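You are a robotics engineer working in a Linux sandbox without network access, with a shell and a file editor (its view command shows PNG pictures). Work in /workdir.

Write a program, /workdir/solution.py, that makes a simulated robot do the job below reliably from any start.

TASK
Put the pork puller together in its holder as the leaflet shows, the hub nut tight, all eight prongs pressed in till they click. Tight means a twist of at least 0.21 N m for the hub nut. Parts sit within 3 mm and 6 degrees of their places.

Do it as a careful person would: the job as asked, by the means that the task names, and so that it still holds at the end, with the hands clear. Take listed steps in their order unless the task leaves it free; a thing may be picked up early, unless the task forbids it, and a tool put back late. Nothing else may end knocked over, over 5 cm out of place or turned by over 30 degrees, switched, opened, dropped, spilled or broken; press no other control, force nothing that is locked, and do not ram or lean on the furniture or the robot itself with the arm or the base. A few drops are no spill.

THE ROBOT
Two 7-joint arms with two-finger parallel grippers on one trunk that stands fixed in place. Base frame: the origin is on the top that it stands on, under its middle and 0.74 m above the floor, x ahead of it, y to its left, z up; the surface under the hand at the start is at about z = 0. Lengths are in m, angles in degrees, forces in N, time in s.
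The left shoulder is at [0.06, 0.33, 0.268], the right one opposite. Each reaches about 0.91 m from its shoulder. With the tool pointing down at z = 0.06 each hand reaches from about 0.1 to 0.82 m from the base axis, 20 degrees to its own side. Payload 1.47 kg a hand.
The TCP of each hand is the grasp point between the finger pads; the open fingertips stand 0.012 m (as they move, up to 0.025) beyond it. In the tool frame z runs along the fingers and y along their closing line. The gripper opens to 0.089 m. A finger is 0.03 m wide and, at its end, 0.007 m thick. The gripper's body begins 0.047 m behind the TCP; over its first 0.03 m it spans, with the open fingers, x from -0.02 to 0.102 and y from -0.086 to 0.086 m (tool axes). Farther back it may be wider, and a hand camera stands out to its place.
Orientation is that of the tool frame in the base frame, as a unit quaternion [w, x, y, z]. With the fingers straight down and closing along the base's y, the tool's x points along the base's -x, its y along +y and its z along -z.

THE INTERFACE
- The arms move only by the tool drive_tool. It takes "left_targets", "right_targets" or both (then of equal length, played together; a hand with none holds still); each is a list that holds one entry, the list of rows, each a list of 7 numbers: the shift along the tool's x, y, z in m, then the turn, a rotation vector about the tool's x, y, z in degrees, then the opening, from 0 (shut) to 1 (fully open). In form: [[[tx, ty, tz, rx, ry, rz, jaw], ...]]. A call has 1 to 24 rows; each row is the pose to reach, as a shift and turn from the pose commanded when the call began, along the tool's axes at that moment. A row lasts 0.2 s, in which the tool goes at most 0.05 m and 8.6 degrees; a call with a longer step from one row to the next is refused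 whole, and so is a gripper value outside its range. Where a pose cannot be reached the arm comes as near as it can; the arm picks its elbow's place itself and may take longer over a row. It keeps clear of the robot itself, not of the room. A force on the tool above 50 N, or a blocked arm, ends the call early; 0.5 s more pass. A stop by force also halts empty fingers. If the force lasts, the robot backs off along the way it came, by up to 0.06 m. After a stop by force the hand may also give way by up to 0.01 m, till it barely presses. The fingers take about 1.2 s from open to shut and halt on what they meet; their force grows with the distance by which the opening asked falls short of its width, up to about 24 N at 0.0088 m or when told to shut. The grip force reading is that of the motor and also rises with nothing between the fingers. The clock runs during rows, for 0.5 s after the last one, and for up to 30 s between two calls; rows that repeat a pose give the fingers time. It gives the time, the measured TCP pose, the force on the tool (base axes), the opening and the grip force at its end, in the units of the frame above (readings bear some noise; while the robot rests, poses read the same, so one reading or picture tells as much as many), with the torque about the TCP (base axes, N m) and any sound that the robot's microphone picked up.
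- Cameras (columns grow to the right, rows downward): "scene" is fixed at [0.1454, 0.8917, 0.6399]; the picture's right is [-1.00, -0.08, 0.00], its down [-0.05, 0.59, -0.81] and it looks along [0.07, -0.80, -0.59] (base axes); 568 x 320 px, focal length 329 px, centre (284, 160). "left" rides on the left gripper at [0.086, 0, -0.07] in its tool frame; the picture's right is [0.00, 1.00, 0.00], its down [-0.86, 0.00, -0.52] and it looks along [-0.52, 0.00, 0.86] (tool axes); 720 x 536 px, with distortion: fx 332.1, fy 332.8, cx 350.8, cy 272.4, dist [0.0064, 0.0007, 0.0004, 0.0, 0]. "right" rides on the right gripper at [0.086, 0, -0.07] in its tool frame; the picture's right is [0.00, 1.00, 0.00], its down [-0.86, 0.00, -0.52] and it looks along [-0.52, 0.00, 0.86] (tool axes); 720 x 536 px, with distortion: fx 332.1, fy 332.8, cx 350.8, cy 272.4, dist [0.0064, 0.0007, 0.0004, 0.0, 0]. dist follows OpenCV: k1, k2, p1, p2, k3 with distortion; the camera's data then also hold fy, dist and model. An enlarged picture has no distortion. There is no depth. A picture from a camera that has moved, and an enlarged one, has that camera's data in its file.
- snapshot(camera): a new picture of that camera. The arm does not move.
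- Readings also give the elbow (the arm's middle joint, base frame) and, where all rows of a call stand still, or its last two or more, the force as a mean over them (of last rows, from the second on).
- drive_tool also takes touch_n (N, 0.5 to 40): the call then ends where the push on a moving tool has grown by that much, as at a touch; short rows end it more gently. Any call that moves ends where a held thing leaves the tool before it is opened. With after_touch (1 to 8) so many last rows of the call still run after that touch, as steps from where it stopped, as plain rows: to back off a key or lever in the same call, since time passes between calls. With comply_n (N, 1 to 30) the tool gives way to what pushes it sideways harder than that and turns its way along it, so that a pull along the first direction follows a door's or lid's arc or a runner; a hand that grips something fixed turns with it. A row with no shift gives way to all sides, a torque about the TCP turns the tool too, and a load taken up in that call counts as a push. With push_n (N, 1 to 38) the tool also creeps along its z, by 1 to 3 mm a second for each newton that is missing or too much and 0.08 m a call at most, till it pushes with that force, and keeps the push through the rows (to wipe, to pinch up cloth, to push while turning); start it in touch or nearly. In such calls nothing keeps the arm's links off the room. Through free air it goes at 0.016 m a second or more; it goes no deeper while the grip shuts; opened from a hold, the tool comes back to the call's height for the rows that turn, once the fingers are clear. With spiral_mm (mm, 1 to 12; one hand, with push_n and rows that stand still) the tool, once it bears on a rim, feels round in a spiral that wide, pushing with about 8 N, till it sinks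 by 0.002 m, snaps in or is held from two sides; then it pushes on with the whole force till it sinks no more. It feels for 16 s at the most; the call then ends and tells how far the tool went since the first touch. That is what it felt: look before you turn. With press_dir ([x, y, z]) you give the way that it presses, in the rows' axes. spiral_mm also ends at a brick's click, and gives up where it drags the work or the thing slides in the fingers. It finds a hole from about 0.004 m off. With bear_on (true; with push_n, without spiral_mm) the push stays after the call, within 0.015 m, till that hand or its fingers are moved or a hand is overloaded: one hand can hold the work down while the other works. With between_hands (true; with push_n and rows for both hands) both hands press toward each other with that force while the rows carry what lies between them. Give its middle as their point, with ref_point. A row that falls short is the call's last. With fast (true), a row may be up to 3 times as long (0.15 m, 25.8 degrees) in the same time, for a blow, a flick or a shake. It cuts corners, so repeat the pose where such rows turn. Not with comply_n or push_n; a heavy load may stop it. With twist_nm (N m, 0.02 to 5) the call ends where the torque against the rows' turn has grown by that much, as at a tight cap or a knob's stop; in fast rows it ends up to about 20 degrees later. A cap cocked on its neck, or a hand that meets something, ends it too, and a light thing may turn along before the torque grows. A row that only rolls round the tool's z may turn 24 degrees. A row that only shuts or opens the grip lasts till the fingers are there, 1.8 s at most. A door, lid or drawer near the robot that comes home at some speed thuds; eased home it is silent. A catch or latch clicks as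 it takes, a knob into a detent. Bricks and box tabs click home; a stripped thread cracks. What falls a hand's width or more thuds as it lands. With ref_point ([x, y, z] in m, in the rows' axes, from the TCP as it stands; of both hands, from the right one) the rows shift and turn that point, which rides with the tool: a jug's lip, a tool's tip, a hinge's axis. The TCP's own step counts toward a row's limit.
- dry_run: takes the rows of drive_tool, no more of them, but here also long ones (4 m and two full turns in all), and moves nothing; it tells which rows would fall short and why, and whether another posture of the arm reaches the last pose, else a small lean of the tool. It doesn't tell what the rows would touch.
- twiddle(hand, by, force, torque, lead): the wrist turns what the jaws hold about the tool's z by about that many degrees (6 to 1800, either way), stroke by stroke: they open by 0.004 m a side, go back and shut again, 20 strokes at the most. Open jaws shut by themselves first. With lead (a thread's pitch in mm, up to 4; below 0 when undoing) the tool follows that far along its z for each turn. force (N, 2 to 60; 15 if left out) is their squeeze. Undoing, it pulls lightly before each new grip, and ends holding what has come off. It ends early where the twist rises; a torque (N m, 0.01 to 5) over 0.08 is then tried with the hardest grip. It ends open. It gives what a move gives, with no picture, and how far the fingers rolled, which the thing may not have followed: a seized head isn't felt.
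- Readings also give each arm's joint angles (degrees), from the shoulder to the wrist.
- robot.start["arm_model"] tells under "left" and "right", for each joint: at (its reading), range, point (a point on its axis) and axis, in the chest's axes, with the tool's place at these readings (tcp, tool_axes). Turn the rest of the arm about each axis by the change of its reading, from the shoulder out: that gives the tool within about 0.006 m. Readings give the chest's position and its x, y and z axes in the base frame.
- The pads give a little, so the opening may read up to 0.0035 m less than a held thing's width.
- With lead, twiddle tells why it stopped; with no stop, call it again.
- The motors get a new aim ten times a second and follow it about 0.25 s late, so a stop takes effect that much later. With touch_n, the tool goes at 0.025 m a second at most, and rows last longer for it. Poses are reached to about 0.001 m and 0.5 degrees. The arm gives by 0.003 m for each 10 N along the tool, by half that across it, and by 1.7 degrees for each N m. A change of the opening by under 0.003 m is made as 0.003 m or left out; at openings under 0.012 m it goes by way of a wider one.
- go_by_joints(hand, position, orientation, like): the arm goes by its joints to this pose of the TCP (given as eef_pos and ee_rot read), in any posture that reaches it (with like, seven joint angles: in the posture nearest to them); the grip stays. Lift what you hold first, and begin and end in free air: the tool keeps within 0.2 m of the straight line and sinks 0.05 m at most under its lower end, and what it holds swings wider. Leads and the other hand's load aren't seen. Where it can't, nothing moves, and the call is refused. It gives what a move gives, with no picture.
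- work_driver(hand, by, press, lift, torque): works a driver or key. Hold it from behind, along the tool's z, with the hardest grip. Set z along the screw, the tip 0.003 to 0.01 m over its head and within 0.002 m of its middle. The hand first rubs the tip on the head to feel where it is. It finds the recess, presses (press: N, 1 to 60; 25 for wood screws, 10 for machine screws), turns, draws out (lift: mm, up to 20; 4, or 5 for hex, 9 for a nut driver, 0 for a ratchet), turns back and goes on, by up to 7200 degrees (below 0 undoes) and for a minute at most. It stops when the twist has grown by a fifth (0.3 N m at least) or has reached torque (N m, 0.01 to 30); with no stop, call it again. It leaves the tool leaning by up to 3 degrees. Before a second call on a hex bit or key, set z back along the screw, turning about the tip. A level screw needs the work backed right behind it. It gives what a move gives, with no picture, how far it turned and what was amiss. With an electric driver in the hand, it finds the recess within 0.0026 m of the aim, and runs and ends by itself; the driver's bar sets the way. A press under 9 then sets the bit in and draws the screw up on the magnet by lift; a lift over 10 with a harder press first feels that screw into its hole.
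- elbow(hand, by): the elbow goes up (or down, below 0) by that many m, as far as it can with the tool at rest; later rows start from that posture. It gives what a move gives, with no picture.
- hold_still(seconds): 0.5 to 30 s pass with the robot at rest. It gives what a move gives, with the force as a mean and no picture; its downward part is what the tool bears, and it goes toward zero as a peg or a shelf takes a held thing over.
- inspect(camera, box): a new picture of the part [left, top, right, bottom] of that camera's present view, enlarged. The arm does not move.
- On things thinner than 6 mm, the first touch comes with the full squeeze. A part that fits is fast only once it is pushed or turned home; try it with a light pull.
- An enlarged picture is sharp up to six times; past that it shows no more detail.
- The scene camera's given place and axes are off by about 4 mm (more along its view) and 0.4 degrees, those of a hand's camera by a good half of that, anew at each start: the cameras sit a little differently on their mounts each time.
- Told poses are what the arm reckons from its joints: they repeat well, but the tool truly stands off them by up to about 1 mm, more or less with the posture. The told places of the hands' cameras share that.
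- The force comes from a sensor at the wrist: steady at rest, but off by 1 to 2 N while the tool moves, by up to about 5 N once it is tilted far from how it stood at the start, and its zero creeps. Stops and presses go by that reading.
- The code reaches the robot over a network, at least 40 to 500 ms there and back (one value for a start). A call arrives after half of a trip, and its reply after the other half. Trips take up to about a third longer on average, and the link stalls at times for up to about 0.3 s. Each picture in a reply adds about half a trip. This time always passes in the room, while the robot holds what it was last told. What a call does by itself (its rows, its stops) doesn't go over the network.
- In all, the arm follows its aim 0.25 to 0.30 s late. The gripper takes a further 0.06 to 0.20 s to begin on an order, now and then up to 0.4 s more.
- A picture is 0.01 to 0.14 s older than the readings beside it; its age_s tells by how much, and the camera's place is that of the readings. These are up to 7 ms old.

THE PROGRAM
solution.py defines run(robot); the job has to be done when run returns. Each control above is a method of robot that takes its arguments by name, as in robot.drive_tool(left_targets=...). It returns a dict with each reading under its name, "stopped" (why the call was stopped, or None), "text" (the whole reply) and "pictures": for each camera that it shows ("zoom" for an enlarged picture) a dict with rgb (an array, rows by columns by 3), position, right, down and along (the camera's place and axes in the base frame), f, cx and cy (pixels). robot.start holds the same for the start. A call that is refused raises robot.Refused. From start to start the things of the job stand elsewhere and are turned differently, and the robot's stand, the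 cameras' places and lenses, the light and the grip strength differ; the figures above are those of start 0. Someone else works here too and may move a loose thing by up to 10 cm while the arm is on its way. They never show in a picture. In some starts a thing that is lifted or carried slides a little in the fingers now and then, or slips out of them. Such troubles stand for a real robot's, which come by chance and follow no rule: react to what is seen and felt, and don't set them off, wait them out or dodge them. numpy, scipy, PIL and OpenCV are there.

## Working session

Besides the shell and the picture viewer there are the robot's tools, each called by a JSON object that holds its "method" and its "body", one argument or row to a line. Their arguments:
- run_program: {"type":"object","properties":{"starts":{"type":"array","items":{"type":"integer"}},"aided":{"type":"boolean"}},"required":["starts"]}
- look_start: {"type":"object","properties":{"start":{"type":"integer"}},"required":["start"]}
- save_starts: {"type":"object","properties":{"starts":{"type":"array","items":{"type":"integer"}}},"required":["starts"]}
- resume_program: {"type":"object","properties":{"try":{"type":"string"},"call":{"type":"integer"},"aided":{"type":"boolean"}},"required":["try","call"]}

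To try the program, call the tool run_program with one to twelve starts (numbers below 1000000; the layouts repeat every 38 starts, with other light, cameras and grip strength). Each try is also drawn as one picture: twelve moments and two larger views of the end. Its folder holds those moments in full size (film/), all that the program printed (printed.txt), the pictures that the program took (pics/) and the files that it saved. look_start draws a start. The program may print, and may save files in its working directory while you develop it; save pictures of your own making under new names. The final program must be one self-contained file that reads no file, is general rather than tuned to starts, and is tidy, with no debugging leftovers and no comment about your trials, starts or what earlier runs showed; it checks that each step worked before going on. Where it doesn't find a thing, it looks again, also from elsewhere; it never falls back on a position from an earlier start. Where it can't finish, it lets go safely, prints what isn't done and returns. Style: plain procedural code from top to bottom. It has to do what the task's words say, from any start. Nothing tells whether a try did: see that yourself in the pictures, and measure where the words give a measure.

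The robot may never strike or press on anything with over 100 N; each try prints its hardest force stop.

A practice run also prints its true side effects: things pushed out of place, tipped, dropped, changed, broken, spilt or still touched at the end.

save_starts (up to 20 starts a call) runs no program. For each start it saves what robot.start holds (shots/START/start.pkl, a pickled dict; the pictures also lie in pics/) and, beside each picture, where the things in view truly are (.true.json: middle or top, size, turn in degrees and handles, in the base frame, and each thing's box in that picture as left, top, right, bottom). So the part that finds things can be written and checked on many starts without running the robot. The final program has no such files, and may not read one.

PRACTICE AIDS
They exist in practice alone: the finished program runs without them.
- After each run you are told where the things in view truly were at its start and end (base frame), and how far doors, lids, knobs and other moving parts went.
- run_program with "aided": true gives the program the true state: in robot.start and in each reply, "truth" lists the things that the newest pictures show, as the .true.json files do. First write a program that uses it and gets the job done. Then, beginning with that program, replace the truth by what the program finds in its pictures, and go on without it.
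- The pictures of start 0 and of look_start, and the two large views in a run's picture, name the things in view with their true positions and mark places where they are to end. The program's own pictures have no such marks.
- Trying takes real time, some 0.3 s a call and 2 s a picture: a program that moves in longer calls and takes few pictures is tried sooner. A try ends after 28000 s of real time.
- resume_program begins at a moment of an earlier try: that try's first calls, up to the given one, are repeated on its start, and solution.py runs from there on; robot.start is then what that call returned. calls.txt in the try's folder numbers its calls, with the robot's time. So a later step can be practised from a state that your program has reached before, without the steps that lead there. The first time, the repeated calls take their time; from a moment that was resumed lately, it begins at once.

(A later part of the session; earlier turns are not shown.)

```bash
cd /workdir; cat src/c_fit.py
```

```text
def inside(shape, points, margin):
    """Which of the points lie in the shape when it is grown by the margin."""
    found = np.zeros(points.shape[:-1], bool)
    for solid in shape:
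        if 'low' in solid:
            found |= ((points > solid['low'] - margin) & (points < solid['high'] + margin)).all(-1)
            continue
        outer, inner = solid['outer'], solid['inner']
        r, z = np.hypot(points[..., 0] - solid['at'][0], points[..., 1] - solid['at'][1]), points[..., 2] - solid['at'][2]
        near = (z > outer[0, 1] - margin) & (z < outer[-1, 1] + margin) & (r < outer[:, 0].max() + margin)
        r, height = r[near], z[near]
        hit = r < np.interp(height, outer[:, 1], outer[:, 0]) + margin
        if len(inner):
            hit &= r > np.interp(height, inner[:, 1], inner[:, 0]) - margin
        found[near] |= hit
    return found


def distance(shape, points):
    """How far each point lies from the shape, with its bores filled."""
    gaps = []
    for solid in shape:
        if 'low' in solid:
            gaps.append(length(np.maximum(np.maximum(solid['low'] - points, points - solid['high']), 0)))
            continue
        local, outer = points - solid['at'], solid['outer']
        r, z = length(local[:, :2]), local[:, 2]
        gaps += [np.hypot(np.maximum(r - max(r0, r1), 0), z - np.clip(z, z0, z1))
                 for (r0, z0), (r1, z1) in zip(outer, outer[1:]) if z1 > z0]
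    return np.min(gaps, axis=0)


def skin(shape, spacing):
    """Points on the outside of a shape."""
    points = []
    for solid in shape:
        if 'low' in solid:
            ticks = [np.linspace(low, high, int((high - low) / spacing) + 2)
                     for low, high in zip(solid['low'], solid['high'])]
            grid = np.stack(np.meshgrid(*ticks), -1).reshape(-1, 3)
            points.append(grid[((grid == solid['low']) | (grid == solid['high'])).any(1)])
            continue
        profile = np.vstack([solid['outer'][0] * [0, 1], solid['outer']])
        rings = [ring for first, second in zip(profile, profile[1:])
                 for ring in np.linspace(first, second, int(length(second - first) / spacing) + 2)[1:]]
        points += [ring_points(solid['at'] + UP * z, r, spacing)[:, :3] for r, z in rings]
    return np.vstack(points)


def height_of(name):
    return max(solid['outer'][-1, 1] for solid in SHAPES[name] if 'outer' in solid)


def radius_of(name):
    return max(solid['outer'][:, 0].max() for solid in SHAPES[name] if 'outer' in solid)


def ends_of(name, pose):
    return to_base(pose, [0 * UP, height_of(name) * UP])


def line_points(start, end, spacing):
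    """Points along a line, each followed by the line's direction."""
    step = np.subtract(end, start)
    count = int(round(length(step) / spacing))
    along = (np.arange(count)[:, None] + 0.5) / max(count, 1)
    return np.hstack([start + along * step, np.tile(step / max(length(step), 1e-9), (count, 1))])


def ring_points(middle, radius, spacing):
    angle = np.linspace(0, 2 * np.pi, max(8, int(2 * np.pi * radius / spacing)), endpoint=False)
    cos, sin, zero = np.cos(angle), np.sin(angle), 0 * angle
    return np.hstack([middle + radius * np.c_[cos, sin, zero], np.c_[-sin, cos, zero]])


def shape_edges(shape, eye, spacing):
    """Creases and silhouettes of a shape seen from the eye, in the shape's frame."""
    edges = []
    for solid in shape:
        if 'low' in solid:
            corners = np.array([solid['low'], solid['high']])
            for axis in range(3):
                for i, j in ((0, 0), (0, 1), (1, 0), (1, 1)):
                    ends = corners.copy()
                    ends[:, axis - 1], ends[:, axis - 2] = corners[i, axis - 1], corners[j, axis - 2]
                    edges.append(line_points(*ends, 2 * spacing))
            continue
        at, outer = solid['at'], solid['outer']
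        edges += [ring_points(at + UP * z, r, spacing) for r, z in np.vstack([outer, solid['inner']]) if r > 0]
        sight = eye - at
            if z1 - z0 > spacing:
                cosine = (r0 + (r1 - r0) * (sight[2] - z0) / (z1 - z0)) / length(sight[:2])
                for side in (-1, 1) if abs(cosine) < 1 else ():
                    out = turn(UP * (heading(sight) + side * np.degrees(np.arccos(cosine))))[:, 0]
                    edges.append(line_points(at + out * r0 + UP * z0, at + out * r1 + UP * z1, spacing))
    return np.vstack(edges)


def unhidden(points, eye, bodies):
    """Which of the points can be seen from the eye past the bodies, pairs of shape and pose."""
    ways = (eye - points) / length(eye - points)[:, None]
    steps = np.r_[0.3, 0.6, 1, 1.5, np.arange(2, 30, 1.5), np.arange(30, 330, 5)] * MM
    rays = points[:, None] + steps[:, None] * ways[:, None]
    clear = np.ones(len(points), bool)
    for shape, pose in bodies:
        clear[clear] = ~inside(shape, to_local(pose, rays[clear]), -0.1 * MM).any(1)
    return clear


# ---------------------------------------------------------------- measuring in pictures

def project(view, points):
    local = to_local(view.pose, points)
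    flat = local[..., :2] / np.maximum(local[..., 2:], 1e-3)
    flat = flat * (1 + view.bulge * (flat ** 2).sum(-1, keepdims=True))
    return flat * view.focal + view.centre


def in_picture(view, pixels):
    return ((pixels > 3) & (pixels < np.array(view.rgb.shape[1::-1]) - 4)).all(-1)


def sample(image, pixels):
    pixels = np.asarray(pixels, np.float32)
    return cv2.remap(image, pixels[..., 0], pixels[..., 1], cv2.INTER_LINEAR, borderMode=cv2.BORDER_REPLICATE)


def prepare(view):
    """Adds a smoothed picture, its noise and a field of edge directions that ignores contrast."""
    view.smooth = cv2.GaussianBlur(np.sqrt(view.rgb.astype(np.float32) + 8), (0, 0), 1.0)
    gx, gy = (cv2.Sobel(view.smooth, cv2.CV_32F, *order, scale=0.125) for order in ((1, 0), (0, 1)))
    xx, yy, xy = (gx * gx).sum(2), (gy * gy).sum(2), (gx * gy).sum(2)
    view.noise = max(float(np.sqrt(np.median(xx + yy))), 0.012)
    view.field = np.dstack([xx - yy, 2 * xy]) / (xx + yy + (3 * view.noise) ** 2)[..., None]
    return view


def visible_edges(view, shape, pose, others=()):
    """Points on the edges of a placed shape that the view shows, and the edges' normals in the picture."""
    eye = view.pose[0]
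    spacing = max(1.0 * MM, 7 * length(pose[0] - eye) / view.focal[0])
    edges = shape_edges(shape, to_local(pose, eye), min(spacing, 4 * MM))
    points, ways = to_base(pose, edges[:, :3]), edges[:, 3:] @ pose[1].T
    keep = in_picture(view, project(view, points))
    keep[keep] = unhidden(points[keep], eye, [(shape, pose), *view.screens, *others])
    points, ways = points[keep], ways[keep]
    along = project(view, points + ways * 1e-4) - project(view, points)
    return points, along[:, ::-1] * [1, -1] / (length(along)[:, None] + 1e-12)


def edge_offsets(view, pixels, normals, reach):
    """For each pixel, how far along its normal the best edge lies, and how clear that edge is (0 to 1)."""
    steps = np.arange(-reach - 1, reach + 1.01, 0.5)
    across = pixels[:, None] + steps[:, None] * normals[:, None]
    along = (normals[:, ::-1] * [1, -1])[:, None]
    profile = sum(sample(view.smooth, across + side * along) for side in (-2, 0, 2)) / 3
    slope = length(profile[:, 2:] - profile[:, :-2]) / view.noise
    steps = steps[1:-1]
    peak = (slope[:, 1:-1] >= slope[:, :-2]) & (slope[:, 1:-1] >= slope[:, 2:])
    merit = peak * slope[:, 1:-1] / (slope[:, 1:-1] + 3) * (1 - 0.5 * (steps[1:-1] / reach) ** 2)
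    best, rows = merit.argmax(1) + 1, np.arange(len(pixels))
    before, top, after = slope[rows, best - 1], slope[rows, best], slope[rows, best + 1]
    offsets = steps[best] + np.clip(0.25 * (before - after) / np.minimum(before - 2 * top + after, -1e-6), -0.5, 0.5)
    return offsets, peak[rows, best - 1] * top ** 2 / (top ** 2 + 6)


def doubled(normals):
    return np.c_[normals[:, 0] ** 2 - normals[:, 1] ** 2, 2 * normals[:, 0] * normals[:, 1]].astype(np.float32)


def edges_met(view, pixels, normals):
    """For each pixel, how surely an edge passes through it across its normal (0 to 1)."""
    offsets, clear = edge_offsets(view, pixels, normals, 2)
    field = sample(view.field, (pixels + offsets[:, None] * normals)[None])[0]
    return clear * (abs(offsets) < 1.2) * ((field * doubled(normals)).sum(1) > 0.8 * length(field))


def pixel_slopes(pixels_at, values, spread):
    """The pixels at the values, and how they move with each value per unit of its spread."""
    pixels = pixels_at(values)
    nudges = np.diag(spread * 1e-3)
    slopes = [[(moved - here) * 1e3 for moved, here in zip(pixels_at(values + nudge), pixels)] for nudge in nudges]
    return pixels, [np.stack(of_view, -1) for of_view in zip(*slopes)]


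def settle(views, normals, pixels_at, values, spread, reaches=(5, 3, 2, 2)):
    """Moves the values, kept near zero by their spread, till the model's pixels lie on edges.

    Returns them with the share of the model's edge points that are met.
    """
    for reach in reaches:
        pixels, slopes = pixel_slopes(pixels_at, values, spread)
        offsets, clear = np.hstack([edge_offsets(*found, reach) for found in zip(views, pixels, normals)])
        rates = np.einsum('nik,ni->nk', np.vstack(slopes), np.vstack(normals))
        prior, step = values / np.maximum(spread, 1e-12), np.zeros(len(values))
        for _ in range(6):
            weights = 0.2 * clear / (1 + ((offsets - rates @ step) / (0.3 * reach)) ** 2)
            weighted = rates.T * weights
            step = np.linalg.solve(weighted @ rates + np.eye(len(values)), weighted @ offsets - prior)
        values = values + step * spread
    met = np.hstack([edges_met(*found) for found in zip(views, pixels_at(values), normals)])
    return values, float(met.sum() / (len(met) + 10))


def grid_starts(views, normals, pixels_at, search):
    """The few best values on a grid that spans the search range, and the grid's pitch in pixels."""
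    pixels, slopes = pixel_slopes(pixels_at, 0 * search, search)
    spans = np.percentile(abs(np.einsum('nik,ni->nk', np.vstack(slopes), np.vstack(normals))), 85, axis=0)
    pitch = 2.0
    while np.prod(2 * (spans // pitch) + 1) > 12000:
        pitch *= 1.15
    ticks = [np.linspace(-1, 1, 2 * int(n) + 1) if n else [0] for n in spans // pitch]
    grid = np.stack(np.meshgrid(*ticks), -1).reshape(-1, len(search)).astype(np.float32)
    support = 0
    for view, here, slope, normal in zip(views, pixels, slopes, normals):
        few = slice(None, None, len(here) // 300 + 1)
        moved = (grid @ slope[few].reshape(-1, len(search)).T.astype(np.float32)).reshape(len(grid), -1, 2)
        field = sample(cv2.GaussianBlur(view.field, (0, 0), 0.5 * pitch), moved + here[few].astype(np.float32))
        support = support + field.reshape(len(grid), -1) @ doubled(normal[few]).ravel()
    starts = []
    for _ in range(3):
        starts.append(grid[support.argmax()])
        support[(abs(grid - starts[-1]) * spans < 2.5 * pitch).all(1)] = -np.inf
    return [start * search for start in starts], pitch


def shifted(pose, values, frame):
    """The pose after a shift and a turn (six values) along and about the axes of the frame."""
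    spin = turn(frame[1] @ values[3:])
    return frame[0] + frame[1] @ values[:3] + spin @ (pose[0] - frame[0]), spin @ pose[1]


def fit(views, shape, pose, spread, search=None, frame=None, others=()):
    """Fits a shape to the views from a rough pose; returns the pose and the share of its edges that are met.

    Spread (how far each value is free) and search (how far it is scanned) are three shifts in mm and three
    turns in degrees, in the frame, which is upright at the pose unless given.
    """
    units = np.array([MM, MM, MM, 1, 1, 1])
    frame = frame or (pose[0], np.eye(3))

    def model(start):
        placed = shifted(pose, start, frame)
        found = [(view, *visible_edges(view, shape, placed, others)) for view in views]
        found = [(view, to_local(placed, points), normals) for view, points, normals in found if len(points) > 15]

        def pixels_at(values):
            moved = shifted(pose, values, frame)
            return [project(view, to_base(moved, points)) for view, points, _ in found]
        return [view for view, _, _ in found], [normals for _, _, normals in found], pixels_at

    starts, pitch = [np.zeros(6)], 4
    if search is not None and (seen := model(starts[0]))[0]:
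        found, pitch = grid_starts(*seen, np.array(search) * units)
        starts += found
    best = np.zeros(6), 0.0
    for start in starts:
        seen = model(start)
        if seen[0]:
            result = settle(*seen, start, np.array(spread) * units, (np.ceil(pitch) + 2, 4, 3, 2, 2))
            best = max(best, result, key=lambda entry: entry[1])
    return shifted(pose, best[0], frame), best[1]
```

```bash
cd /workdir; cat src/d_find.py
```

```text
# ---------------------------------------------------------------- finding things by colour

def colour_masks(view):
    """Masks of the table's green, the parts' colours, and of all that the fingers leave in sight."""
    logs = np.log(cv2.GaussianBlur(view.rgb.astype(np.float32), (0, 0), 1.0) + 4)
    red, blue = logs[..., 0] - logs[..., 1], logs[..., 2] - logs[..., 1]
    seen = np.ones(red.shape, np.uint8)
    seen[-20:] = 0
    for shape, pose in view.screens:
        for solid in shape:
            corners = np.stack(np.meshgrid(*zip(solid['low'], solid['high'])), -1).reshape(-1, 3)
            cv2.fillConvexPoly(seen, cv2.convexHull(project(view, to_base(pose, corners)).astype(np.int32)), 0)
    greenish = (red + blue < -0.2) & (red < 0.03) & (blue > -0.55)
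    table = (np.median(red[greenish]), np.median(blue[greenish])) if greenish.mean() > 0.05 else (-0.15, -0.23)
    red, blue = red - table[0], blue - table[1]
    masks = {'seen': cv2.erode(seen, np.ones((11, 11))) > 0,
             'green': (red + blue < 0.2) & (abs(red - blue) < 0.2),
             'red': (red > 0.4) & (blue > -0.1),
             'yellow': (red > 0.18) & (blue < -0.28)}
    masks['grey'] = ~(masks['green'] | masks['red'] | masks['yellow'])
    return {colour: (mask & masks['seen']).astype(np.float32) for colour, mask in masks.items()}


CELL = 4 * MM
MAP = np.stack(np.meshgrid(np.arange(-0.2, 0.85, CELL), np.arange(-1, 1, CELL), [8 * MM], indexing='ij'), -1)[:, :, 0]


def table_map(views, height=0.0):
    """The views' colour masks laid on the table; green seen from anywhere beats what hides it from elsewhere."""
    layers = dict.fromkeys(views[0].masks, 0)
    for view in views:
        pixels = project(view, MAP + UP * height)
        for colour, mask in view.masks.items():
            layers[colour] = np.maximum(layers[colour], sample(mask, pixels) * in_picture(view, pixels))
    return {colour: layer if colour in ('green', 'seen') else layer * (1 - layers['green'])
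            for colour, layer in layers.items()}


def footprint_guesses(layers, colour, reach_of, yaws):
    """The best few places and yaws for a patch of a colour with green around it.

    reach_of(x, y) tells how many mm a point of the thing's frame lies outside the patch (nan: no matter).
    """
    ticks = np.arange(-62, 63) * CELL
    offsets = np.stack(np.meshgrid(ticks, ticks, [0], indexing='ij'), -1)[:, :, 0]
    best, best_yaw = np.full(MAP.shape[:2], -1.0), np.zeros(MAP.shape[:2])
    for yaw in yaws:
        local = offsets @ turn(UP * yaw) / MM
        reach = reach_of(local[..., 0], local[..., 1])
        patch, rim = (reach < -2) & (reach > -40), (reach > 4) & (reach < 24)
        score = (cv2.filter2D(layers[colour] - layers['green'], -1, patch / patch.sum())
                 + cv2.filter2D(layers['green'] - layers[colour], -1, rim / rim.sum()))
        best_yaw[score > best] = yaw
        best = np.maximum(best, score)
    for base in BASES.values():
        best[length(MAP - base) < 0.09] = -1
    guesses = []
    least = max(0.6, 0.75 * best.max())
    while len(guesses) < 3 and best.max() > least:
        cell = np.unravel_index(best.argmax(), best.shape)
        guesses.append((*MAP[cell][:2], best_yaw[cell]))
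        best[length(MAP - MAP[cell]) < 0.06] = -1
    return guesses


def on_plane(view, pixel, height):
    way = view.pose[1] @ np.r_[(pixel - view.centre) / view.focal, 1]
    return view.pose[0] + way * (height - view.pose[0][2]) / min(way[2], -0.05)


def yellow_spots(view, height):
    """The middles of small yellow patches with table around them."""
    count, labels, _, middles = cv2.connectedComponentsWithStats(view.masks['yellow'].astype(np.uint8))
    spots = []
    for label in range(1, count):
        patch, spot = (labels == label).astype(np.uint8), on_plane(view, middles[label], height)
        area = patch.sum() * (length(spot - view.pose[0]) / view.focal[0] / MM) ** 2
        rim = cv2.dilate(patch, np.ones((15, 15))) > cv2.dilate(patch, np.ones((7, 7)))
        if 200 < area < 3500 and view.masks['green'][rim].mean() > 0.3:
            spots.append(spot)
    return spots


def rough_poses(name, views):
    """Poses that the colours suggest for a thing, each with the range (mm, degrees) to search around it."""
    if name in ('sleeve', 'nut'):
        height = SHAPES[name][0]['outer'][-1, 1] * 0.6
        return [(standing(*spot[:2]), 8, 0) for view in views for spot in yellow_spots(view, height)]
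    layers = table_map(views)
    if name in ('guard', 'disc'):
        colour, radius, yaws = ('red', 78, [0]) if name == 'guard' else ('grey', 68, [0, 30, 60])
        guesses = footprint_guesses(layers, colour, lambda x, y: np.hypot(x, y) - radius, [0])
        return [(standing(x, y, 0, yaw), 12, 15 * (name == 'disc')) for x, y, _ in guesses for yaw in yaws]
    if name == 'leaflet':
        guesses = footprint_guesses(layers, 'grey', lambda x, y: np.where(y < 40, np.maximum(abs(x) - 210, -y), np.nan),
                                    range(-135, -44, 3))
        return [(chain(standing(x, y, 0, yaw), (0 * UP, LEAFLET_LEAN)), 30, 4) for x, y, yaw in guesses]
    half = SHAPES[name][0]['high'] / MM
    guesses = footprint_guesses(layers, 'grey', lambda x, y: np.maximum(abs(x) - half[0], abs(y) - half[1]),
                                range(0, 180, 5))
    return [(standing(x, y, 0, yaw + flip), 12, 6) for x, y, yaw in guesses for flip in (0, 180)]


def candidates(name, shape, views, others=()):
    """Poses of a thing that fit the views, with their merit, the best first."""
    found = []
    for pose, shift, spin in rough_poses(name, views):
        ranges = [shift, shift, 0, 0, 0, spin]
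        counts = np.array([len(visible_edges(view, shape, pose, others)[0]) for view in views])
        fits = [fit([views[k]], shape, pose, ranges, ranges, others=others) for k in np.argsort(-counts)[:2]]
        weights = np.sort(counts)[::-1][:2] + 1
        merits = np.array([merit for _, merit in fits])
        found.append((fits[np.argmax(merits * weights)][0], merits @ weights / weights.sum()))
    return sorted(found, key=lambda entry: -entry[1])


# ---------------------------------------------------------------- finding a part that has fallen

COLOURS = {'guard': 'red', 'sleeve': 'yellow', 'nut': 'yellow'}


def ground_heights(others):
    """How high the uppermost thing reaches over each cell of the map."""
    heights, levels = np.zeros(MAP.shape[:2]), np.arange(0.5, 220, 1.5) * MM
    for shape, pose in others:
        near = length((MAP - pose[0])[..., :2]) < 0.15
        columns = (MAP[near] * [1, 1, 0])[:, None] + levels[:, None] * UP
        heights[near] = np.maximum(heights[near], (inside(shape, to_local(pose, columns), 0) * levels).max(1))
    return heights


def covered_cells(views, leaflet):
    """The cells of the table that something covers, other than the leaflet and the robot."""
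    greens = [table_map(views, height)['green'] > 0.5 for height in (0, 0.015, 0.03)]
    _, labels, sizes, _ = cv2.connectedComponentsWithStats(greens[0].astype(np.uint8))
    table = (labels == 1 + sizes[1:, -1].argmax()).astype(np.uint8)
    cv2.fillConvexPoly(table, cv2.convexHull(cv2.findNonZero(table)), 1)
    covered = cv2.dilate(np.uint8(~np.all(greens, axis=0)), np.ones((3, 3))) & cv2.erode(table, np.ones((7, 7))) > 0
    beside = to_local(standing(*leaflet[0], yaw_of(leaflet)), MAP)
    covered &= (beside[..., 1] < 0) | (abs(beside[..., 0]) > 0.22)
    for base in (*BASES.values(), 0):
        covered &= length(MAP - base) > 0.07
    return np.argwhere(covered & (MAP[..., 0] > -0.02) & (MAP[..., 0] < 0.7) & (abs(MAP[..., 1]) < 0.9))


def attitudes(name):
    """Sets of turns from upright; of each set, the part rests in the one that brings its middle lowest."""
    def tipped(tilt, azimuth):
        return turn(UP * azimuth) @ turn([0, tilt, 0])

    if name in ('guard', 'disc'):
        return [[np.eye(3)] + [tipped(tilt, azimuth) for tilt in range(5, 46, 5) for azimuth in range(0, 360, 15)]]
    span, step = (25, 15) if name in COLOURS else (70, 5 if name == 'shaft' else 10)
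    return [[np.eye(3)]] + [[tipped(tilt, azimuth) for tilt in range(90 - span, 91 + span, 5)] for azimuth in range(0, 360, step)]


def resting_poses(points, turns, cells, ground):
    """Lets a part, given by points about its middle, down on each of the cells; returns its middles and axes."""
    heights, strides = [], [ground.shape[1], 1]
    for axes in turns:
        placed = points @ axes.T
        placed = placed[np.argsort(placed[:, 2])]
        underside = placed[np.unique(np.round(placed[:, :2] / (2.5 * CELL)), axis=0, return_index=True)[1]]
        steps = np.round(underside[:, :2] / CELL).astype(int) @ strides
        heights.append((ground.ravel()[(cells @ strides)[:, None] + steps] - underside[:, 2]).max(1))
    return np.c_[MAP[tuple(cells.T)][:, :2], np.min(heights, axis=0)], np.array(turns)[np.argmin(heights, axis=0)]


def strange_edges(view, others):
    """The view's field of edges, blurred, less those that belong to known things."""
    known = np.zeros(view.rgb.shape[:2], np.uint8)
    for shape, pose in others:
        for pixel in project(view, visible_edges(view, shape, pose, others)[0]):
            cv2.circle(known, np.round(pixel).astype(int), 3, 1, -1)
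    return cv2.GaussianBlur(view.field * (view.masks['seen'] * (1 - known))[..., None], (0, 0), 1.0)


def outline_support(view, field, colour, edges, middles, axes):
    """How well the view bears out a round part at each of the poses, and whether it has that place in sight."""
    pixels = project(view, middles)
    sighted = (sample(view.masks['seen'], pixels[None])[0] > 0.5) & in_picture(view, pixels)
    support = np.zeros(len(middles))
    if sighted.any():
        middles, along = middles[sighted, None], axes[sighted, :, 2]
        across = unit(np.cross(along, view.pose[0] - middles[:, 0]))
        frames = np.stack([np.cross(across, along), across, along], 1)
        points = middles + edges[:, :3] @ frames
        pixels = project(view, points)
        x, y = np.moveaxis(unit(project(view, points + edges[:, 3:] * MM @ frames) - pixels), -1, 0)
        met = (sample(field, pixels) * np.dstack([y * y - x * x, -2 * x * y])).sum(2).mean(1)
        tinted = sample(view.masks[colour], project(view, middles + edges[::3, :3] * [0.6, 0.6, 0.9] @ frames)).mean(1)
        support[sighted] = met + 0.4 * (tinted - 1)
    return support, sighted


def fallen_poses(name, views, others, leaflet):
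    """The few poses, standing, lying or leaning, in which the part would best explain the views."""
    cells, ground, half = covered_cells(views, leaflet), ground_heights(others), UP * height_of(name) / 2
    shape, points = SHAPES[name][:2], skin(SHAPES[name], 7 * MM) - half
    edges = shape_edges([solid for solid in shape if 'outer' in solid and not solid['at'].any()], np.array([9.0, 0, 0]), 3 * MM)
    edges = edges[(abs(edges[:, 5]) > 0.5) | (radius_of(name) > 10 * MM) & (name != 'shaft') | (abs(edges[:, 1]) < 2.5 * MM)]
    edges = edges[::len(edges) // 70 + 1] - np.r_[half, 0, 0, 0]
    fields, found = [strange_edges(view, others) for view in views], []
    for turns in attitudes(name):
        middles, axes = resting_poses(points, turns, cells, ground)
        support, sighted = np.sum([outline_support(view, field, COLOURS.get(name, 'grey'), edges, middles, axes)
                                   for view, field in zip(views, fields)], axis=0)
        score = support / (sighted + 1)
        found += [(score[k], middles[k], axes[k]) for k in np.argsort(-score)[:40]]
    poses = []
    for score, middle, axes in sorted(found, key=lambda entry: -entry[0]):
        if len(poses) < 8 and all(length(middle - to_base(pose, half)) > 0.02 or abs(axes[:, 2] @ pose[1][:, 2]) < 0.85
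                                  for pose in poses):
            poses.append((middle - axes @ half, axes))
            log(f'   lead {score:.2f} {middle / MM} axis {axes[:, 2]}')  #D
    return poses
```

```bash
cd /workdir; cat src/e_move.py
```

```text
# ---------------------------------------------------------------- the robot

job = SimpleNamespace()
FULL_OPENING = 0.0888
SHOULDER = 0.268
PACE = 0.04
OUTWARD = {'left': 1, 'right': -1}
RESTING_JOINTS = [-45, -11, 0, 105, 0, 85, 0]


class Setback(Exception):
    """A step went wrong in a way that a fresh attempt may mend."""


def measured(hand):
    w, x, y, z = job.reading[hand + '_ee_rot']
    return job.reading[hand + '_eef_pos'] + job.offset[hand], Rotation.from_quat([x, y, z, w]).as_matrix()


def opening_of(hand):
    return job.reading[hand + '_opening']


def raised(pose, height):
    return pose[0] + UP * height, pose[1]


def note_reply(reply):
    job.reading = reply
    job.heard += [line for line in reply['text'].split('\n') if line.startswith('heard')]
    log_reply(reply)  #D


def note_release():
    """The held part is gone from the fingers; it will first be looked for where it came from."""
    job.poses[job.held], racked = job.origin
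    job.racked += [job.held] * racked
    job.held = None


def check_hold(hand):
    name = job.held
    if name and hand == job.hand and opening_of(hand) < 3 * MM:
        note_release()
        raise Setback(f'the {name} slipped out of the fingers')


def rows_for(hand, poses):
    steps = [chain(inverse(job.aim[hand]), pose) for pose in poses]
    return {hand + '_targets': [[[*np.round([*shift, *turn_of(axes)], 6).tolist(), job.jaw[hand]] for shift, axes in steps]]}


def in_rows(last, path):
    """The path with poses put in, so that no step is longer than a row may be."""
    stops = []
    for pose in path:
        shift, spin = pose[0] - last[0], turn_of(pose[1] @ last[1].T)
        count = int(max(length(shift) / PACE, length(spin) / 8)) + 1
        stops += [(last[0] + shift * k / count, turn(spin * k / count) @ last[1]) for k in range(1, count + 1)]
        last = pose
    return stops


def drive(hand, path, **options):
    """Moves the tool along straight lines through the poses. Tells whether it came to the end."""
    while path:
        path = in_rows(job.aim[hand], path)
        stops, path = path[:24], path[24:]
        note_reply(job.robot.drive_tool(**rows_for(hand, stops), **options))
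        aim, real = stops[-1], measured(hand)
        error, twist = real[0] - aim[0], turn_of(real[1] @ aim[1].T)
        arrived = not job.reading['stopped'] and length(error) < 6 * MM and length(twist) < 3
        log_drive(hand, aim, error, twist, len(stops), options)  #D
        share = 0.5 if arrived else 1
        job.aim[hand] = aim[0] + share * error, turn(share * twist) @ aim[1]
        check_hold(hand)
        if not arrived:
            return False
    return True


def trim(hand, pose, point):
    """Drives to the pose, and again till the tool's point that matters is well in place."""
    for _ in range(4):
        drive(hand, [pose])
        if length((to_base(measured(hand), to_local(pose, point)) - point)[:2]) < 0.45 * MM:
            break


def set_fingers(hand, opening):
    job.jaw[hand] = min(opening / FULL_OPENING, 1)
    if abs(opening_of(hand) - opening) > 2 * MM:
        note_reply(job.robot.drive_tool(**rows_for(hand, [job.aim[hand]])))


def told_camera(picture):
    left, _, right = np.linalg.svd(np.array([picture['right'], picture['down'], picture['along']]).T)
    return np.array(picture['position']), left @ right


def make_view(hand, picture):
    position, axes = told_camera(picture)
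    return prepare(SimpleNamespace(
        rgb=picture['rgb'], pose=chain((position + job.offset[hand], axes), job.mount_error[hand]),
        focal=np.array([picture['f'], picture.get('fy', picture['f'])]), bulge=picture.get('dist', [0])[0],
        centre=np.array([picture['cx'], picture['cy']]) - 0.5,
        screens=[(finger_shape(opening_of(hand)), measured(hand))]))


def wide_view(hand):
    view = make_view(hand, job.robot.snapshot(camera=hand)['pictures'][hand])
    view.masks = colour_masks(view)
    return view


def close_view(hand, points, margin):
    """An enlarged picture of the points with a margin (m) around them."""
    mount, focal, centre, size = job.camera[hand]
    local = to_local(chain(measured(hand), mount), np.reshape(points, (-1, 3)))
    pixels, reach = local[:, :2] / local[:, 2:] * focal + centre, margin / local[:, 2:] * focal
    low, high = np.clip((pixels - reach).min(0), 0, size), np.clip((pixels + reach).max(0), 0, size)
    finest = max(1 / 6, 0.2 * MM * focal / local[:, 2].min())
    half = size / 2 * min(max(*((high - low) / size), finest), 0.95)
    middle = np.clip((low + high) / 2, half, size - half)
    box = [int(value) for value in (*(middle - half), *(middle + half))]
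    return make_view(hand, job.robot.inspect(camera=hand, box=box)['pictures']['zoom'])


# ---------------------------------------------------------------- keeping clear

ARM_BASE = [turned([(64, 0), (64, 12), (50, 12), (50, 170), (65, 170), (65, 340)])]
IDLE_ARM = [turned([(135, 120), (135, 650)])]
MAST = [turned([(62, 0), (62, 150)]), block((-250, 10), (-45, 45), (0, 700))]
HAND_BODY = [block((-20, 20), (-30, 30), (-77, -47)), block((-40, 40), (-58, 58), (-150, -77)),
             block((20, 104), (-26, 26), (-120, -47))]


def hand_skin(opening):
    return np.vstack([skin(finger_shape(opening), 9 * MM), skin(HAND_BODY, 14 * MM)])


def obstacles(hand, without=()):
    """All that the hand has to keep off: shape, pose, a radius that holds it, and the least gap to leave."""
    other = 'left' if hand == 'right' else 'right'
    origin = standing(0, 0)
    found = [(ARM_BASE, standing(*BASES[hand]), 0.36, 6 * MM), (MAST, origin, 0.8, 6 * MM),
             (ARM_BASE + IDLE_ARM, standing(*BASES[other]), 0.7, 6 * MM),
             ([block((-2000, 2000), (-2000, 2000), (-100, 0))], origin, 3, 2 * MM),
             ([block((720, 2000), (-2000, 2000), (0, 2000))], origin, 3, 10 * MM)]
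    for name, pose in job.poses.items():
        if name == 'leaflet':
            found.append(([block((-210, 210), (0, 120), (0, 322))], pose, 0.42, 12 * MM))
        elif name not in without:
            found.append((SHAPES[name], pose, 0.17, 2 * MM))
    return found


def wrist_of(hand, pose):
    """The middle of the wrist, from the shoulder, and the arm's balls (middle and radius) next to the hand."""
    shoulder, along = BASES[hand] + UP * SHOULDER, pose[1][:, 2]
    inward = shoulder - pose[0] - along * ((shoulder - pose[0]) @ along)
    wrist = pose[0] - 0.247 * along + 0.076 * inward / max(length(inward), 1e-6)
    span = length(wrist - shoulder)
    back = (shoulder - wrist) / span
    level = np.cross(back, UP)
    slope = np.degrees(np.arccos(np.clip((span ** 2 + 0.351 ** 2 - 0.298 ** 2) / (2 * span * 0.351), -1, 1)))
    forearm = turn(slope * level / max(length(level), 1e-6)) @ back
    balls = [pose[0] - along * k for k in (0.17, 0.21, 0.25)] + [wrist + forearm * k for k in (0, 0.06, 0.12, 0.18)]
    return span, np.array(balls)


def spare_room(hand, pose, points, things):
    """For each obstacle, the gap that is left beyond its least gap; last, the same for the arm's reach."""
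    span, balls = wrist_of(hand, pose)
    cloud = np.vstack([to_base(pose, points), balls])
    radii = np.r_[np.zeros(len(points)), np.full(len(balls), 0.055)]
    room = np.full(len(things) + 1, 0.05)
    for k, (shape, place, size, least) in enumerate(things):
        near = length(cloud - place[0]) < size + radii + 0.03
        near[len(points):] &= shape is not ARM_BASE
        if near.any():
            room[k] = min((distance(shape, to_local(place, cloud[near])) - radii[near]).min() - least, 0.05)
    room[-1] = min(span - 0.15, 0.635 - span, (160 - abs(arm_terms(hand, pose)[5])) * MM, 0.05)
    return room


def arm_terms(hand, pose):
    """The pose as bearing and radius about the arm's base, height, the tool's swing (two values) and its roll."""
    away = pose[0] - BASES[hand]
    axes = turn(-UP * heading(away)) @ pose[1] * [1, -1, -1]
    pivot = np.cross(UP, axes[:, 2])
    swing = pivot / max(length(pivot), 1e-9) * tilt_of((None, axes))
    return np.array([heading(away), length(away[:2]), away[2], *swing[:2], heading((turn(-swing) @ axes)[:, 0])])


def arm_pose(hand, terms):
    bearing, radius, height, swing_x, swing_y, roll = terms
    axes = turn(UP * bearing) @ turn([swing_x, swing_y, 0]) @ turn(UP * roll) * [1, -1, -1]
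    return BASES[hand] + (*around(radius, bearing), height), axes


def route(hand, goal, height):
    """Poses that rise to the height, swing round the arm's base and come down to the goal."""
    ends = [arm_terms(hand, job.aim[hand]), arm_terms(hand, goal)]
    wound = job.reading[hand + '_joint angles'][6] * OUTWARD[hand]
    ends[0][5] = wound + wrap(ends[0][5] - wound)
    tops = [np.array([bearing, max(radius, min(0.1 + 0.7 * height, 0.22)) if height > z else radius, max(height, z), *rest])
            for bearing, radius, z, *rest in ends]
    corners, poses = [ends[0], *tops, ends[1]], []
    for first, second in zip(corners, corners[1:]):
        change = abs(second - first)
        way = length([np.radians(change[0]) * max(first[1], second[1]), *change[1:3]])
        count = int(np.ceil(max(way / PACE, (change[0] + length(change[3:])) / 8) * 1.05))
        poses += [arm_pose(hand, first + (second - first) * k / count) for k in range(1, count + 1)]
    return poses or [goal]


def clear_route(hand, goal):
    """The lowest route on which the hand and what it holds pass all that is in the way."""
    things, points = obstacles(hand), hand_skin(opening_of(hand))
    if job.held:
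        points = np.vstack([points, to_base(job.grip, skin(SHAPES[job.held], 9 * MM))])
    ends = [(pose[0], spare_room(hand, pose, points, things)) for pose in (job.aim[hand], goal)]
    best, best_slack = None, -np.inf
    for height in np.arange(min(job.aim[hand][0][2], goal[0][2], 0.4), 0.45, 0.02):
        path, slack = route(hand, goal, height), np.inf
        for pose in path:
            need = np.min([np.minimum(room - 2 * MM + 0.1 * length(pose[0] - at), 0.02) for at, room in ends], axis=0)
            need[-1] = min(need[-1], 0)
            slack = min(slack, (spare_room(hand, pose, points, things) - need).min())
            if slack < best_slack:
                break
        if slack > best_slack:
            best, best_slack = path, slack
        if slack >= 0:
            break
    log(f'travel {hand} to {goal[0].round(3)} top {max(p[0][2] for p in best):.3f} slack {best_slack / MM:.1f}')  #D
    return best


def in_reach(hand, goal):
    """Asks the robot whether the hand can come down to the goal, and a little beyond."""
    path = route(hand, raised(goal, 0.05), max(goal[0][2] + 0.06, 0.25))
    path = path[::-(len(path) // 23 + 1)][::-1] + [raised(goal, -3 * MM)]
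    return 'fall short' not in job.robot.dry_run(**rows_for(hand, path))['text']


def travel(hand, goal):
    """Takes the hand to the goal, and sets the elbow upright where it has sagged on the way."""
    for _ in range(2):
        arrived = drive(hand, clear_route(hand, goal))
        if not arrived and job.reading['stopped']:
            break
        if not arrived or abs(job.reading[hand + '_joint angles'][2]) > 30:
            note_reply(job.robot.elbow(hand=hand, by=0.2))
        if arrived:
            return
    job.mishaps.append((job.step, hand))
    raise Setback(f'the {hand} hand did not get where it was sent')


def lookout(hand, bearing):
    """A high pose with the camera looking straight down."""
    return arm_pose(hand, [bearing * OUTWARD[hand], 0.29, 0.37, 0, -31, 0])


def resting(hand):
    """A high pose at the arm's own side, with the elbow above the shoulder."""
    return arm_pose(hand, [45 * OUTWARD[hand], 0.42, 0.37, 0, 0, 0])


def reset_arm(hand):
    """From high up, brings the arm to its resting pose in its plain posture."""
    position, axes = resting(hand)
    x, y, z, w = Rotation.from_matrix(axes).as_quat()
    note_reply(job.robot.go_by_joints(hand=hand, position=position.tolist(), orientation=[w, x, y, z], like=RESTING_JOINTS))
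    job.aim[hand] = measured(hand)


def park(hand):
    if length(job.aim[hand][0] - resting(hand)[0]) > 0.02:
        travel(hand, resting(hand))
        if np.abs(np.subtract(job.reading[hand + '_joint angles'], RESTING_JOINTS)).max() > 15:
            reset_arm(hand)


def use(hand):
    """Parks the other arm, so that this one has the table to itself."""
    park('left' if hand == 'right' else 'right')
    job.hand = hand
```

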